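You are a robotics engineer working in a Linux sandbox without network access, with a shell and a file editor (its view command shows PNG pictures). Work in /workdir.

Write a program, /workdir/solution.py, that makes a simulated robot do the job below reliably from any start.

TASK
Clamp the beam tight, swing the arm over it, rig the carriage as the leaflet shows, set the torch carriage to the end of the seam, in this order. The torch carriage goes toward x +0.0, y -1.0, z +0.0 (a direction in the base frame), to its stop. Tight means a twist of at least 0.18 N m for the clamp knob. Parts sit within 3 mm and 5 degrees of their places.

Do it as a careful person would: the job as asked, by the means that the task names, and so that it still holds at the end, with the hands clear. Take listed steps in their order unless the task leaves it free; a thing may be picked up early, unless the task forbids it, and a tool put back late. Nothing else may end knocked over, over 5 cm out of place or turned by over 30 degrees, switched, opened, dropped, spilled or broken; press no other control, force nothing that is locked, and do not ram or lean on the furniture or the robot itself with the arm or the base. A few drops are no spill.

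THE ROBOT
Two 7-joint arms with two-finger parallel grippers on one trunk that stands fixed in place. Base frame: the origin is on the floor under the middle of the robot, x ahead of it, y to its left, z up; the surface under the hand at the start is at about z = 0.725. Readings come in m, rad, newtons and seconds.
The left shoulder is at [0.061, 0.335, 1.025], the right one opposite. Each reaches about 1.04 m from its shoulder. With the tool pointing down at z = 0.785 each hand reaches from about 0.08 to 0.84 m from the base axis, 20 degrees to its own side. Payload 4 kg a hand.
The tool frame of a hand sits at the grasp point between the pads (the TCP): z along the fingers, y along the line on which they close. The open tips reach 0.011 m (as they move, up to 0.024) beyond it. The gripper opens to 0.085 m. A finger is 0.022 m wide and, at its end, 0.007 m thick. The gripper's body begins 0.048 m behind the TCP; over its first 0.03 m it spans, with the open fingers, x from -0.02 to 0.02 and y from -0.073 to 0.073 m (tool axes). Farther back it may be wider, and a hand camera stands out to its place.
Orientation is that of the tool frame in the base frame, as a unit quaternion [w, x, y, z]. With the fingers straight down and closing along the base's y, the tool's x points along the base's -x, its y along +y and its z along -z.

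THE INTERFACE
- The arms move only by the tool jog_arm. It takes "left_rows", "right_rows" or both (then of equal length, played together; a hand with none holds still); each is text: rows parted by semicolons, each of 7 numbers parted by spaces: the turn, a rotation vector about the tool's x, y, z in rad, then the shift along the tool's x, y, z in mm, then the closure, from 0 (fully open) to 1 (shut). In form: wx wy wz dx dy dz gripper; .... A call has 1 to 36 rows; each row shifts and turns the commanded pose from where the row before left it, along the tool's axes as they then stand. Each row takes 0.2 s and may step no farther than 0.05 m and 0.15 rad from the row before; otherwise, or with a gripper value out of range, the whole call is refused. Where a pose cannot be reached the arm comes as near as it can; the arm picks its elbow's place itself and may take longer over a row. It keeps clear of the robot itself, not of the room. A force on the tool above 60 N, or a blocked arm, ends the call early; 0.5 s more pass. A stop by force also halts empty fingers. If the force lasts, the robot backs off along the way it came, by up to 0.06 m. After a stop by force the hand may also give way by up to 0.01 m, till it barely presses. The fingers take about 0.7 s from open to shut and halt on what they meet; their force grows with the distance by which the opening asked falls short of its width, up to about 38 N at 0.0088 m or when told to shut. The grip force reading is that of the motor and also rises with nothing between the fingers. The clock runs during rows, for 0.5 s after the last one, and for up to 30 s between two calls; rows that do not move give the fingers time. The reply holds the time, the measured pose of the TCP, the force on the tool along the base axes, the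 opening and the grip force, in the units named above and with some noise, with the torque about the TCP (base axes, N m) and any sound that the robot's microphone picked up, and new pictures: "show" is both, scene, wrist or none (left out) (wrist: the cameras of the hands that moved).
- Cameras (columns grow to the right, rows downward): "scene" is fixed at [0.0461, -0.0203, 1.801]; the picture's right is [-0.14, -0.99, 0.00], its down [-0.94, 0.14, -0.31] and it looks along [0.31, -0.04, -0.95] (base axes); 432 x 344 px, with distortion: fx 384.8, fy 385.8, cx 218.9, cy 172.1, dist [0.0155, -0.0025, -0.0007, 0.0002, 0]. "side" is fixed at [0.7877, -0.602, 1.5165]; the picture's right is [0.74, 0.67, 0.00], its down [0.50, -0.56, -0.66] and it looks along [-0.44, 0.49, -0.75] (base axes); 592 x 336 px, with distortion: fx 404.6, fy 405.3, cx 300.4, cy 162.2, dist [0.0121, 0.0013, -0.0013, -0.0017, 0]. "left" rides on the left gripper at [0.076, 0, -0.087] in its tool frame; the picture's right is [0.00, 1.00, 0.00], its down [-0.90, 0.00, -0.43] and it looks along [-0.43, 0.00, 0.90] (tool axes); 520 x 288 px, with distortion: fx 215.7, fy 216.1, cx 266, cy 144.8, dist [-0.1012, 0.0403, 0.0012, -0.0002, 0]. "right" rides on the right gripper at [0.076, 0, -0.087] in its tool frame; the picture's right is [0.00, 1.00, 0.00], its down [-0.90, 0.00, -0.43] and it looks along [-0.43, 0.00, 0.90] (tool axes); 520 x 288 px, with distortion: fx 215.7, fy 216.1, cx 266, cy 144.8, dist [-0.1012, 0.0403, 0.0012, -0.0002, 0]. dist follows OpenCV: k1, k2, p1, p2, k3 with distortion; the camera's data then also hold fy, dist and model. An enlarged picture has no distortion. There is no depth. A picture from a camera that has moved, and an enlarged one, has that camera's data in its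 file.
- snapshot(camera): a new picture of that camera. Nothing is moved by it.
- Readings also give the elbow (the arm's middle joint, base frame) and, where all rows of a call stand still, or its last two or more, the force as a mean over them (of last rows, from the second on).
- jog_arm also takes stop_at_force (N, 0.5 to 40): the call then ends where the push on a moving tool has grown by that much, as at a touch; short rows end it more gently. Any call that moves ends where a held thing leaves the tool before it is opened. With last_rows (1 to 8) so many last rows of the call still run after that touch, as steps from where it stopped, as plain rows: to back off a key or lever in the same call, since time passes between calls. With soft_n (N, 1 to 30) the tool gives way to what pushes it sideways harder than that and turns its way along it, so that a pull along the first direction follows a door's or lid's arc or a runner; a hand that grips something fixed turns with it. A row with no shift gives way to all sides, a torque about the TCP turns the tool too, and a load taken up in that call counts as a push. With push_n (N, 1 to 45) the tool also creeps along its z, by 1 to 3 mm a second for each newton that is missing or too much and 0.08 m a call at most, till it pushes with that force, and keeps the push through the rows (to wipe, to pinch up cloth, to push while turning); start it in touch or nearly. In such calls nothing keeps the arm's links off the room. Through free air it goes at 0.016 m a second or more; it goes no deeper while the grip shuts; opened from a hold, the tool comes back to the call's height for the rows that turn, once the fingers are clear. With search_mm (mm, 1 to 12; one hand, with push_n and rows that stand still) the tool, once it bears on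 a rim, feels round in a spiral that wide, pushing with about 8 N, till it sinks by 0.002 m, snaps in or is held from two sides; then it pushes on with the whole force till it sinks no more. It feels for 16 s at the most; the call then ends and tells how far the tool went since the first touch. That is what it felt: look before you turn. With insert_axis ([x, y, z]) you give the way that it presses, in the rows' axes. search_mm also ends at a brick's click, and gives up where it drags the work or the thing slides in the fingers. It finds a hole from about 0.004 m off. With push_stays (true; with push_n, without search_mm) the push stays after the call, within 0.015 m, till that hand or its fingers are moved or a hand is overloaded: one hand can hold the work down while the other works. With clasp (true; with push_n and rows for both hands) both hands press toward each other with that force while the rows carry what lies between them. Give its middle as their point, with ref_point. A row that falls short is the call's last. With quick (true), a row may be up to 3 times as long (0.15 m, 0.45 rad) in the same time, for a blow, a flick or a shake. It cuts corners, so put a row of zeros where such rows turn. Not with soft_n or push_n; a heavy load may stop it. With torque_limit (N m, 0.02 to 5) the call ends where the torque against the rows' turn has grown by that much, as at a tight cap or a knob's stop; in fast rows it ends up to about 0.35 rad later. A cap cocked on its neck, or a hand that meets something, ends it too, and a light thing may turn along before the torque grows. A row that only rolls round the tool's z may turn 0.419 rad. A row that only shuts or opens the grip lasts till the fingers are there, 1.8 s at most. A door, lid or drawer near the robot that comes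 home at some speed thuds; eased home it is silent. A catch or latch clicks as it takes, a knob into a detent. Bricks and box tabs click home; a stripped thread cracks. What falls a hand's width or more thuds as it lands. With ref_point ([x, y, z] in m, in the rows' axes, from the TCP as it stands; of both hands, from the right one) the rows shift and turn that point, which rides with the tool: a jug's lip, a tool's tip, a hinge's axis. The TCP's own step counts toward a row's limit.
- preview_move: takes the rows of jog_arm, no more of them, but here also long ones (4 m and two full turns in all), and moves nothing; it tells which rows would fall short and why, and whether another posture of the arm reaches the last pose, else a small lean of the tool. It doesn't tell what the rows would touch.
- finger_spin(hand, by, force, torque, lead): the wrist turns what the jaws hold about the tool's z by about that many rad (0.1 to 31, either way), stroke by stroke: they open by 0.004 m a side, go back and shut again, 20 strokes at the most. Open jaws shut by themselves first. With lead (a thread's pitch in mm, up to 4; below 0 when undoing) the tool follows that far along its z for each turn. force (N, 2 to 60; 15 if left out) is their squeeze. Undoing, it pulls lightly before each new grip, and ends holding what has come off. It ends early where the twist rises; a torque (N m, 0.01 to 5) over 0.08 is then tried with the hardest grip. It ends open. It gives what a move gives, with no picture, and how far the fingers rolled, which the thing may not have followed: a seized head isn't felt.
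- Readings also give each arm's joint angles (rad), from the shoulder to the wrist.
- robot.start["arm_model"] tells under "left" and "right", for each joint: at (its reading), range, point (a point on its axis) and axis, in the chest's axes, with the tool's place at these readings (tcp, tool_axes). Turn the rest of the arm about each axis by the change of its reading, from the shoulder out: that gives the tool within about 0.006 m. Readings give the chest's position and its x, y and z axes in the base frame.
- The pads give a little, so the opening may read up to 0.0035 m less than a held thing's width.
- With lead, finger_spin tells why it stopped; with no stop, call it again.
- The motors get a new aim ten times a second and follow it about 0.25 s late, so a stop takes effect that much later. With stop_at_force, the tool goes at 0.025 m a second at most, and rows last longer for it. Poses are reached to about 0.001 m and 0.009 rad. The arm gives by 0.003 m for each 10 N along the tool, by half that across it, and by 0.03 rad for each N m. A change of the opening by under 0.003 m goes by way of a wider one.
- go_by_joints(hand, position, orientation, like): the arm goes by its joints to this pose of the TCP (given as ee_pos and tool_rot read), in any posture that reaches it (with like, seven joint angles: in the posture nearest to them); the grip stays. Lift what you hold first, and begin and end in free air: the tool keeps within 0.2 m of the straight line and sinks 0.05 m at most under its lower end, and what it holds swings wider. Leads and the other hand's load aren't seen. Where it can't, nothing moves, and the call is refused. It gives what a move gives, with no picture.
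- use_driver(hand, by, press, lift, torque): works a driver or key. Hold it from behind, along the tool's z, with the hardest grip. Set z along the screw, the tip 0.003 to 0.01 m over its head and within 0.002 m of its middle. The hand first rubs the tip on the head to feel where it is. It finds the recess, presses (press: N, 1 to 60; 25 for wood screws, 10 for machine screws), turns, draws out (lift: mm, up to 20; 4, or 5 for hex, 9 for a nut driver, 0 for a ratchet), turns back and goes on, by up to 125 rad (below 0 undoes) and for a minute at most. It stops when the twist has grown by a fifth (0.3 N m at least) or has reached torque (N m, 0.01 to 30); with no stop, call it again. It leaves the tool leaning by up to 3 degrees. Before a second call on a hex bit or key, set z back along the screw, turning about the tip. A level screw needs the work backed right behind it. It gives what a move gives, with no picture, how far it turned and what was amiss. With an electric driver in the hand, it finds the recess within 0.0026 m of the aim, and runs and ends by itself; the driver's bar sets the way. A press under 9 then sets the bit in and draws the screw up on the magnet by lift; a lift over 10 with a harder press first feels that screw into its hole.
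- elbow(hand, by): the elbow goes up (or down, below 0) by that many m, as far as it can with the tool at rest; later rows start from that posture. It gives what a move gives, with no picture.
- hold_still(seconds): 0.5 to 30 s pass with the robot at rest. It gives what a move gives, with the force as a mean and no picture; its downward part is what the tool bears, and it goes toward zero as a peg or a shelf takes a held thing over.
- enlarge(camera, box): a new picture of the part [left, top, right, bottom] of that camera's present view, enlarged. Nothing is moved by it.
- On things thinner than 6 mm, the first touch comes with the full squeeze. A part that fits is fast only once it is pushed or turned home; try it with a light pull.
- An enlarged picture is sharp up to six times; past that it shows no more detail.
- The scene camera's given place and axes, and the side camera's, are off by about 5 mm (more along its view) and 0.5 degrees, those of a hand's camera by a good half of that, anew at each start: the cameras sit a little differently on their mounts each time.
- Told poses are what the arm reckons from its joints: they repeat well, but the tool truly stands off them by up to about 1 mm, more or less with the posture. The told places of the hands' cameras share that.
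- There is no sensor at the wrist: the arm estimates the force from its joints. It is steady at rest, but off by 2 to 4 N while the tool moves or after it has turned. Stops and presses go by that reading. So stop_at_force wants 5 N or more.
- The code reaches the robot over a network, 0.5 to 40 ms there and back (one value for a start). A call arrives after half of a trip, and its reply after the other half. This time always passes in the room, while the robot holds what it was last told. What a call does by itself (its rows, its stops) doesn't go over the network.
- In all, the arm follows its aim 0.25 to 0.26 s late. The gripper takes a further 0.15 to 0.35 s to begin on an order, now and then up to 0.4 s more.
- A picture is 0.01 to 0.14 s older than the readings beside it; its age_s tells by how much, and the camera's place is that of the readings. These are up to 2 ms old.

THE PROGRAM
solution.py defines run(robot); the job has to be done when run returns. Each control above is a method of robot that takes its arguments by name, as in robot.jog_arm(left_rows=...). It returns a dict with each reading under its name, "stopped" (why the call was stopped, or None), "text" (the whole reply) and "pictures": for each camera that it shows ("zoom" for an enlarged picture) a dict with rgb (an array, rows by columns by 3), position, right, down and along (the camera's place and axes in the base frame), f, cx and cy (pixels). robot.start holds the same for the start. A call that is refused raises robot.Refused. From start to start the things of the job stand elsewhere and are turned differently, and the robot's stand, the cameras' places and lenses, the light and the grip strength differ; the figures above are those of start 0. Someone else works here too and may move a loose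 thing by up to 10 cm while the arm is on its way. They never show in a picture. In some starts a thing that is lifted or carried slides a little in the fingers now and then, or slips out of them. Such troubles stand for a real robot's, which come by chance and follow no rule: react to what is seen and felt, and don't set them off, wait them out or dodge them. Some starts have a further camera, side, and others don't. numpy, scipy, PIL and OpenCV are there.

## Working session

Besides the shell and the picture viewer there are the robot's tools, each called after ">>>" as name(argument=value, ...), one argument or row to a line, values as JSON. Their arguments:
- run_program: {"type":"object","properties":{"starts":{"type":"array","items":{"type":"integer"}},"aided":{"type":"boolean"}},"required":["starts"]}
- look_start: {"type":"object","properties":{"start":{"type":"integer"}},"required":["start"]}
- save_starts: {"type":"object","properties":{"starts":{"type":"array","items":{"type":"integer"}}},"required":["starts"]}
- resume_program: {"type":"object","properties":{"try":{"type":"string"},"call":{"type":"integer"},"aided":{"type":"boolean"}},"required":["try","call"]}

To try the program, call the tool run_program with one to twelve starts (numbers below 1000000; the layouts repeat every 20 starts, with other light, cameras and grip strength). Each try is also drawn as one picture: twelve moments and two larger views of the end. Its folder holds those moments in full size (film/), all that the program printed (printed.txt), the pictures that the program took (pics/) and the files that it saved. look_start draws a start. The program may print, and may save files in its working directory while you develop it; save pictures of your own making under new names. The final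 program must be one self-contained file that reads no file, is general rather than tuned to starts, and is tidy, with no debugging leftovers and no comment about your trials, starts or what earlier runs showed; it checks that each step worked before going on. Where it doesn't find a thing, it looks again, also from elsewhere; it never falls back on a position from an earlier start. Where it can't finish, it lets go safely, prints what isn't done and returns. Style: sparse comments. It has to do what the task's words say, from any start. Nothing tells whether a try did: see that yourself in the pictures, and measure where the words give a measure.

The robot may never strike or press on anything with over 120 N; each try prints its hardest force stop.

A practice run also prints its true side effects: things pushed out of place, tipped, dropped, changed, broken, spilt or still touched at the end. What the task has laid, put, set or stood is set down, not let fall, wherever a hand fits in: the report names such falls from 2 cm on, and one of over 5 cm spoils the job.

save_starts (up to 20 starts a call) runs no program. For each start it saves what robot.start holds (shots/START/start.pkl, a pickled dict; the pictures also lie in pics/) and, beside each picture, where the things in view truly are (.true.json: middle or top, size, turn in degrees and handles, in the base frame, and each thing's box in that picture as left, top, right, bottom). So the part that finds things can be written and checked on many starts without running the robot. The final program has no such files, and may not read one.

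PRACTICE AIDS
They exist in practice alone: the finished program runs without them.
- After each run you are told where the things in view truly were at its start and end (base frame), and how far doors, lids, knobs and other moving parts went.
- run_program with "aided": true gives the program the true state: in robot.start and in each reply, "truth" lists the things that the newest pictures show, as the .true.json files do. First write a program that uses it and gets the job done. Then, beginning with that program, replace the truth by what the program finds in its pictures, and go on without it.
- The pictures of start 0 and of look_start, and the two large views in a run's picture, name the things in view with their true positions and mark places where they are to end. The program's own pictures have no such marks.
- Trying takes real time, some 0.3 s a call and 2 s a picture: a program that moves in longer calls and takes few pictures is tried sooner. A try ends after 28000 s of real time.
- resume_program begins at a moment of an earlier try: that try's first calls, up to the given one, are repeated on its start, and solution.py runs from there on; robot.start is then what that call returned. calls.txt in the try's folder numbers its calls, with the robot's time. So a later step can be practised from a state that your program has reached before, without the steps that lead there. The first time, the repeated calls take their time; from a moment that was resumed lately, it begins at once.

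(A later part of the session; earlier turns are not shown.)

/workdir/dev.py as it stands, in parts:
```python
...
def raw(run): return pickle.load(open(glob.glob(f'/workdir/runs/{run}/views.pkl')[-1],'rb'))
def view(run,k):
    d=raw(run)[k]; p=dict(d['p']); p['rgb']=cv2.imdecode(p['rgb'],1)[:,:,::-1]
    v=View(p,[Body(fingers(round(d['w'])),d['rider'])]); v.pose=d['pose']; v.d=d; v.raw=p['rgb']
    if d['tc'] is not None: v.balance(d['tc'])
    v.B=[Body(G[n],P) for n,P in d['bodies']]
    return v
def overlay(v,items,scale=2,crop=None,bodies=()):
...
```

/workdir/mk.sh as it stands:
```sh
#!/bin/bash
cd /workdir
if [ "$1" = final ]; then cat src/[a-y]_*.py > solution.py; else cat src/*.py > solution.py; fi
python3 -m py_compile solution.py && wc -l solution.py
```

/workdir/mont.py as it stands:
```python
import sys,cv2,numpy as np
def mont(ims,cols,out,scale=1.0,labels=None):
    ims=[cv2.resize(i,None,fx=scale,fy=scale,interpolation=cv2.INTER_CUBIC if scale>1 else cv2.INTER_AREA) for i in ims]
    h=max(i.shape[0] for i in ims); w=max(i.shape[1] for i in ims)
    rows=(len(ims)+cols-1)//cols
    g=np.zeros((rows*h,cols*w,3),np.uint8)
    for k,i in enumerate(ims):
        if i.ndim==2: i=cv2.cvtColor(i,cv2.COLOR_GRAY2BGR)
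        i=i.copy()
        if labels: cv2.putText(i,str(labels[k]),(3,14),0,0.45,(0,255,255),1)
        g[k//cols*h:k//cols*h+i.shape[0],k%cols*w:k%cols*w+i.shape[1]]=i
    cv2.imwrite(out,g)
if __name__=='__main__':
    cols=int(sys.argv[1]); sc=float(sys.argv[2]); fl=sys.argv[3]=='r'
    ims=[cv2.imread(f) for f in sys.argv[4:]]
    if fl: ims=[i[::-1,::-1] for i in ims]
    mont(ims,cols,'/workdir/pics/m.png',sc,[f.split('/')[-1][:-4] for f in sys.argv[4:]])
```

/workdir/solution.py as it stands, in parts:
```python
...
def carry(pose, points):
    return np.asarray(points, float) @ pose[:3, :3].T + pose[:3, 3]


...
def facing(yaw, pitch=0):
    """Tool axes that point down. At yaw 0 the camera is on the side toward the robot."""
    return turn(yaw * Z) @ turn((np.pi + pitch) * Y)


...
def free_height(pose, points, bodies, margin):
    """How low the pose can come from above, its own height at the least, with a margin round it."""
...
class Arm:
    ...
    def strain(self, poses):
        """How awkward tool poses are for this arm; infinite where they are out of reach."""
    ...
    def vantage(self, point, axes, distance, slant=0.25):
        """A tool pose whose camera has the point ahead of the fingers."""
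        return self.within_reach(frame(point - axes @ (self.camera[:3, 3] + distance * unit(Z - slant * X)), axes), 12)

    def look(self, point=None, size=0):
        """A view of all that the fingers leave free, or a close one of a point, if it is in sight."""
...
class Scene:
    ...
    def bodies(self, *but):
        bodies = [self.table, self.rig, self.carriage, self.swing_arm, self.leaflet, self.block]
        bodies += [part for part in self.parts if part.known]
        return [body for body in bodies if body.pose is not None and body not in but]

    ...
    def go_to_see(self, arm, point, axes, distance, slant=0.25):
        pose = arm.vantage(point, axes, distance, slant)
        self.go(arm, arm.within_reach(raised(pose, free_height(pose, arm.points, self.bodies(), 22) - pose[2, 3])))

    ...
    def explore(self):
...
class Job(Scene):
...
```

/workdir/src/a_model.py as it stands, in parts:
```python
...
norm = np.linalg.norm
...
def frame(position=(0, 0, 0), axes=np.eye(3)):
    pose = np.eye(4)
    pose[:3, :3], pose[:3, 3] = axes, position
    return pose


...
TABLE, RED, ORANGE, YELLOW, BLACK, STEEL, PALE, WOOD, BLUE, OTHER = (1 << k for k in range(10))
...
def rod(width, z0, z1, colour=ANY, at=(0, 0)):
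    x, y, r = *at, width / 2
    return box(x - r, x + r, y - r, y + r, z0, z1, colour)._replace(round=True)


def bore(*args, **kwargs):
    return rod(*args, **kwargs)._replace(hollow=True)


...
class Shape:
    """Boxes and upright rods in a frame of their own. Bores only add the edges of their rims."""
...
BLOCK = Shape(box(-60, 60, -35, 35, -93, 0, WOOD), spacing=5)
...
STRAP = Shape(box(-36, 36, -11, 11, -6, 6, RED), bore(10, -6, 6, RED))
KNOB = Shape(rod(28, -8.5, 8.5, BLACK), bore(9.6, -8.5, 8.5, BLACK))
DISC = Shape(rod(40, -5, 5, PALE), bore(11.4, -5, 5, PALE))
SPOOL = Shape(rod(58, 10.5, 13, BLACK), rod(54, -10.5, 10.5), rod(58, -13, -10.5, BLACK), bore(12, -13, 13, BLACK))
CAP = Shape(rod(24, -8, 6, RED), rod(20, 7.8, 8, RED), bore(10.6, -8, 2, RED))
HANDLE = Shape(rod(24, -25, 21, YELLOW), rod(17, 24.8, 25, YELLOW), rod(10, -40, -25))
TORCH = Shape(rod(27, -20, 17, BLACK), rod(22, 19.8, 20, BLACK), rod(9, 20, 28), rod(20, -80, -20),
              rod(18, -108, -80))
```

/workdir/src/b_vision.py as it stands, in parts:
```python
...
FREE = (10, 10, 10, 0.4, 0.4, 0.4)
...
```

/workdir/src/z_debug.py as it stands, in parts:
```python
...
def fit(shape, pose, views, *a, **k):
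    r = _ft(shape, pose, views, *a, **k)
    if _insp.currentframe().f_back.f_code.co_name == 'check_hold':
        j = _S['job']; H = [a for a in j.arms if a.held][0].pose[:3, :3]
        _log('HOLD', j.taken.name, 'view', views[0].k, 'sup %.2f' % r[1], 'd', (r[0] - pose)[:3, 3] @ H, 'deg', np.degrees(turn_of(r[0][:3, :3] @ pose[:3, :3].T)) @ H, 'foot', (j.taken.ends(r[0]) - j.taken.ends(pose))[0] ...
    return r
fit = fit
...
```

View /workdir/pics/m.png

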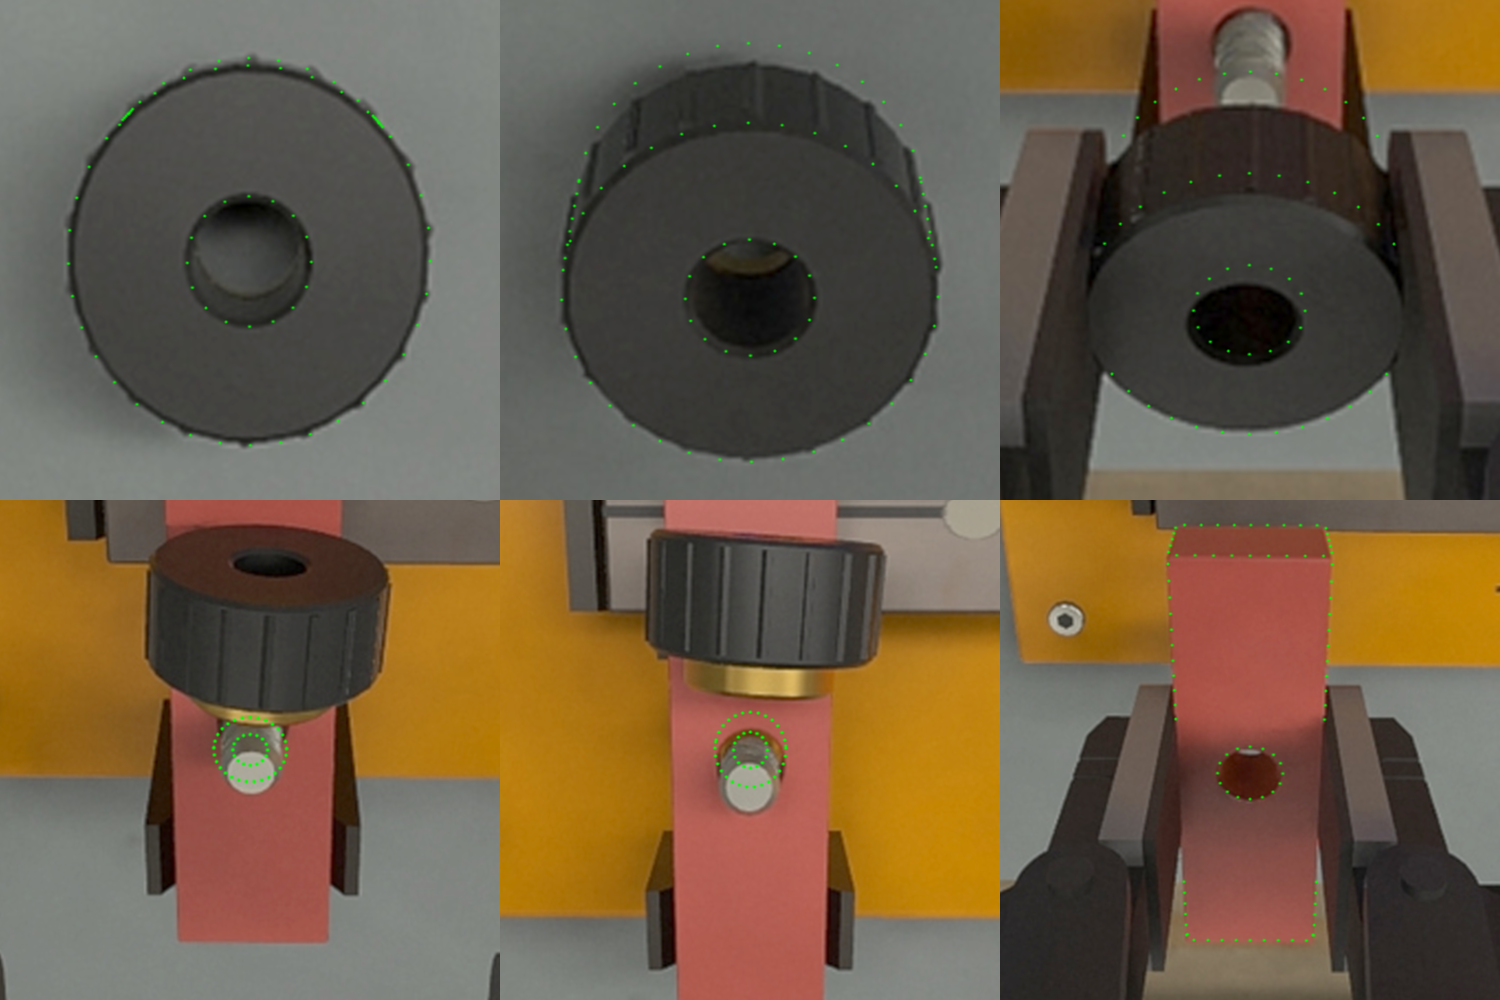

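```bash
cd /workdir && ./mk.sh && cat >> solution.py <<'E'
def _run(robot):
    j = Job(robot); j.explore()
    for p in (j.disc, j.knobs[0], j.straps[1], j.cap, j.spool, j.swing_arm, j.handle, j.torch):
        pos = carry(p.pose, (0, -110, 137)) if p is j.swing_arm else p.position
        arm = j.arms[int(pos[1] < -50)]
        for pitch, d in ((0, 190), (-0.6, 190), (-1.0, 210)):
            j.go_to_see(arm, pos, facing(0.9 * np.pi * arm.sign if pos[0] > 50 else -arm.sign * np.pi / 2, pitch), d, 0.2)
            arm.look(pos, min(getattr(p, 'size', 40), 60) + 20)
E
```

```text
1476 solution.py
```

>>> run_program(
  starts=[106],
  aided=true,
)

```text
start 106: the program ran to its end; ended at 175 s after 153 calls; force stops 0; side effects: none; picture: runs/016_start106/film.png
truly, at the start (base frame, m): short tacked beam middle [0.341, -0.016, 0.737], turned -89.0 degrees; clamp strap middle [0.425, 0.291, 0.731], turned 82.0 degrees; clamp strap middle [0.358, -0.291, 0.731], turned 26.0 degrees; brake disc middle [0.466, 0.426, 0.73], turned -80.0 degrees; mini wire spool middle [0.662, 0.349, 0.738], turned 42.0 degrees; clamp knob middle [0.405, 0.355, 0.733], turned -42.0 degrees; clamp knob middle [0.414, -0.366, 0.733], turned 152.0 degrees; machine torch middle [0.495, -0.279, 0.798], turned -82.0 degrees; push handle middle [0.504, -0.344, 0.835], turned -82.0 degrees; spool cap middle [0.59, 0.294, 0.733], turned 19.0 degrees; torch carriage middle [0.561, 0.125, 0.767], slid to 0.0 (shut 0.0, open 0.22); swing arm middle [0.561, 0.065, 0.861], turned to 0.0 degrees (shut 0.0, open 90.0); seam rig leaflet middle [0.732, -0.042, 0.858], turned -90.0 degrees; torch block middle [0.499, -0.309, 0.771], turned -82.0 degrees
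truly, at the end (base frame, m): short tacked beam middle [0.341, -0.016, 0.737], turned -89.0 degrees; clamp strap middle [0.425, 0.291, 0.731], turned 82.0 degrees; clamp strap middle [0.358, -0.291, 0.731], turned 26.0 degrees; brake disc middle [0.466, 0.426, 0.73], turned -80.0 degrees; mini wire spool middle [0.662, 0.349, 0.738], turned 42.0 degrees; clamp knob middle [0.405, 0.355, 0.733], turned -42.0 degrees; clamp knob middle [0.414, -0.366, 0.733], turned 152.0 degrees; machine torch middle [0.495, -0.279, 0.798], turned -82.0 degrees; push handle middle [0.504, -0.344, 0.835], turned -82.0 degrees; spool cap middle [0.59, 0.294, 0.733], turned 19.0 degrees; torch carriage middle [0.561, 0.125, 0.767], slid to 0.0 (shut 0.0, open 0.22); swing arm middle [0.561, 0.065, 0.861], turned to 0.0 degrees (shut 0.0, open 90.0); torch block middle [0.499, -0.309, 0.771], turned -82.0 degrees; seam rig leaflet middle [0.732, -0.042, 0.858], turned -90.0 degrees
truly, parts that move: torch carriage slides from 0 (shut) to 220 (open) mm: 0 at the start, 0 to 0 on the way, 0 at the end; swing arm turns from 0 (shut) to 90 (open) degrees: 0 at the start, 0 to 0 on the way, 0 at the end
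             orientation=np.roll(Rotation.from_matrix(there[:3, :3]).as_quat(), 1).tolist())
                  ^^^^^^^^^^^^^^^^^^^^^^^^^^^^^^^^^^^^^^^^^^^^^^^^^^^^^^^^^^^^^^^^^^^^^^^^^^^^^^^
  File "solution.py", line 1412, in w
    t = time.process_time(); r = f(s, *a, **k); _S['dt'] = time.process_time() - t
                                 ~^^^^^^^^^^^^
  File "solution.py", line 592, in act
    raise Trouble(str(refusal)) from refusal
<run_path>.Trouble: it found no way there; nothing moved

t=175 real=138 cpu=18 PREVIEW can_follow/travel/go oulder); short by 0.027 m and 0.14 rad; no clear posture reaches the last pose from here; it does with the tool turned by [0.035, -0.209, -0.157] rad about the base axes) | PREVIEW can_follow/travel/go oulder); short by 0.003 m and 0.14 rad; no clear posture reaches the last pose from here; it does with the tool turned by [0.035, -0.209, -0.157] rad about the base axes) | PREVIEW can_follow/travel/go oulder); short by 0.003 m and 0.14 rad; no clear posture reaches the last pose from here; it does with the tool turned by [0.035, -0.209, -0.157] rad about the base ax
```

```bash
cd /workdir && ./mk.sh && cat >> solution.py <<'E'
def _run(robot):
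    j = Job(robot); j.explore()
    for p in (j.disc, j.knobs[0], j.straps[1], j.cap, j.spool, j.swing_arm, j.handle, j.torch):
        pos = carry(p.pose, (0, -110, 137)) if p is j.swing_arm else p.position
        arm = j.arms[int(pos[1] < -50)]
        for pitch, d in ((0, 190), (-0.5, 190), (-0.95, 230)):
            P = np.array([arm.vantage(pos, facing(y, pitch), d, 0.2) for y in np.arange(12) * np.pi / 6])
            c = arm.strain(P) + [0.05 * (free_height(q, arm.points, j.bodies(), 22) - q[2, 3]) for q in P]
            try: j.go_to_see(arm, pos, P[c.argmin()][:3, :3], d, 0.2)
            except Trouble: pass
            arm.look(pos, min(getattr(p, 'size', 40), 60) + 20)
E
grep -E "^##" runs/015_start10[67]/log.txt | grep PREVIEW | sed 's/.*(row/(row/' | sed 's/row [0-9]*//; s/short by.*rad;//' | sort | uniq -c | sort -rn | head -8
```

```text
1476 solution.py
     33 (: joint 6, 7 at its end (1 is at the shoulder);  another posture of the arm reaches the last pose)
     12 (: the arm would meet the robot's body;  another posture of the arm reaches the last pose)
      8 (: joint 7 at its end (1 is at the shoulder);  another posture of the arm reaches the last pose)
      4 (: joint 5, 7 at its end (1 is at the shoulder);  another posture of the arm reaches the last pose)
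```

>>> run_program(
  starts=[106],
  aided=true,
)

```text
start 106: the program ran to its end; ended at 243 s after 203 calls; force stops 0; side effects: none; picture: runs/017_start106/film.png
truly, at the start (base frame, m): short tacked beam middle [0.341, -0.016, 0.737], turned -89.0 degrees; clamp strap middle [0.425, 0.291, 0.731], turned 82.0 degrees; clamp strap middle [0.358, -0.291, 0.731], turned 26.0 degrees; brake disc middle [0.466, 0.426, 0.73], turned -80.0 degrees; mini wire spool middle [0.662, 0.349, 0.738], turned 42.0 degrees; clamp knob middle [0.405, 0.355, 0.733], turned -42.0 degrees; clamp knob middle [0.414, -0.366, 0.733], turned 152.0 degrees; machine torch middle [0.495, -0.279, 0.798], turned -82.0 degrees; push handle middle [0.504, -0.344, 0.835], turned -82.0 degrees; spool cap middle [0.59, 0.294, 0.733], turned 19.0 degrees; torch carriage middle [0.561, 0.125, 0.767], slid to 0.0 (shut 0.0, open 0.22); swing arm middle [0.561, 0.065, 0.861], turned to 0.0 degrees (shut 0.0, open 90.0); seam rig leaflet middle [0.732, -0.042, 0.858], turned -90.0 degrees; torch block middle [0.499, -0.309, 0.771], turned -82.0 degrees
truly, at the end (base frame, m): short tacked beam middle [0.341, -0.016, 0.737], turned -89.0 degrees; clamp strap middle [0.425, 0.291, 0.731], turned 82.0 degrees; clamp strap middle [0.358, -0.291, 0.731], turned 26.0 degrees; brake disc middle [0.466, 0.426, 0.73], turned -80.0 degrees; mini wire spool middle [0.662, 0.349, 0.738], turned 42.0 degrees; clamp knob middle [0.405, 0.355, 0.733], turned -42.0 degrees; clamp knob middle [0.414, -0.366, 0.733], turned 152.0 degrees; machine torch middle [0.495, -0.279, 0.798], turned -82.0 degrees; push handle middle [0.504, -0.344, 0.835], turned -82.0 degrees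; spool cap middle [0.59, 0.294, 0.733], turned 19.0 degrees; torch carriage middle [0.561, 0.125, 0.767], slid to 0.0 (shut 0.0, open 0.22); torch block middle [0.499, -0.309, 0.771], turned -82.0 degrees; swing arm middle [0.561, 0.065, 0.861], turned to 0.0 degrees (shut 0.0, open 90.0); seam rig leaflet middle [0.732, -0.042, 0.858], turned -90.0 degrees
truly, parts that move: torch carriage slides from 0 (shut) to 220 (open) mm: 0 at the start, 0 to 0 on the way, 0 at the end; swing arm turns from 0 (shut) to 90 (open) degrees: 0 at the start, 0 to 0 on the way, 0 at the end
t=243 real=186 cpu=17
```

```bash
cd /workdir && cat > t13.py <<'E'
from dev import *
r='017_start106'; ims=[]; n=len(raw(r)); k0=n-24
RING=Shape(rod(33,-8,8,PALE),bore(21,-8,8,PALE))
for i,(sh,c) in enumerate(((DISC,(-34,426)),(KNOB,(-95,355)),(STRAP,(-75,291)),(CAP,(90,294)),(SPOOL,(162,349)),(RING,None),(HANDLE,(4,-344)),(TORCH,(-5,-279)))):
    V=[view(r,k0+3*i+k) for k in range(3)]
    P=frame((61,0,137)) if c is None else min([b.pose for b in V[0].B if b.shape is sh],key=lambda p:norm(p[:2,3]-c))
    B=[b for b in V[0].B if b.shape in(BLOCK,)]
    P,s=fit(sh,P,V,(10,10,1,0,0,0.1),B,(6,3,1.5)); Q,s2=fit(sh,P,V[:2],FREE,B,(3,2)); print(P[:3,3],round(s,2),(Q-P)[:3,3],Q[:2,2]*57)
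    if len(sys.argv)<2 or str(i) in sys.argv[1]:
      for v in V[1:]: ims.append(overlay(v,[(sh,P)],1.5 if sh in(STRAP,SPOOL) else 1.8 if sh in (HANDLE,TORCH) else 2.3 if sh is DISC else 2.8,400,B))
mont(ims,4,'pics/m.png')
E
python3 t13.py
```

```text
[-33.86 426.57   5.18] 0.75 [-0.03 -0.03 -0.33] [-0.74 -0.28]
[-94.91 354.85   8.59] 0.77 [ 0.01  0.24 -0.19] [-0.38 -1.75]
[-75.77 290.83   6.44] 0.85 [ 0.04 -0.01 -0.13] [-0.66  0.28]
[ 90.2  294.65   8.69] 0.85 [-0.09  0.06 -0.13] [ 0.29 -0.13]
[161.68 348.89  13.2 ] 0.74 [ 0.    0.35 -0.34] [0.1  0.34]
[ 61.01  -0.15 137.48] 0.7 [0.12 0.01 0.09] [-1.54  0.5 ]
[   4.89 -343.55  118.08] 0.63 [-0.35  0.01 -0.28] [0.11 0.04]
[  -4.73 -279.42  112.08] 0.69 [ 0.2  -0.1   0.96] [ 0.77 -0.1 ]
```

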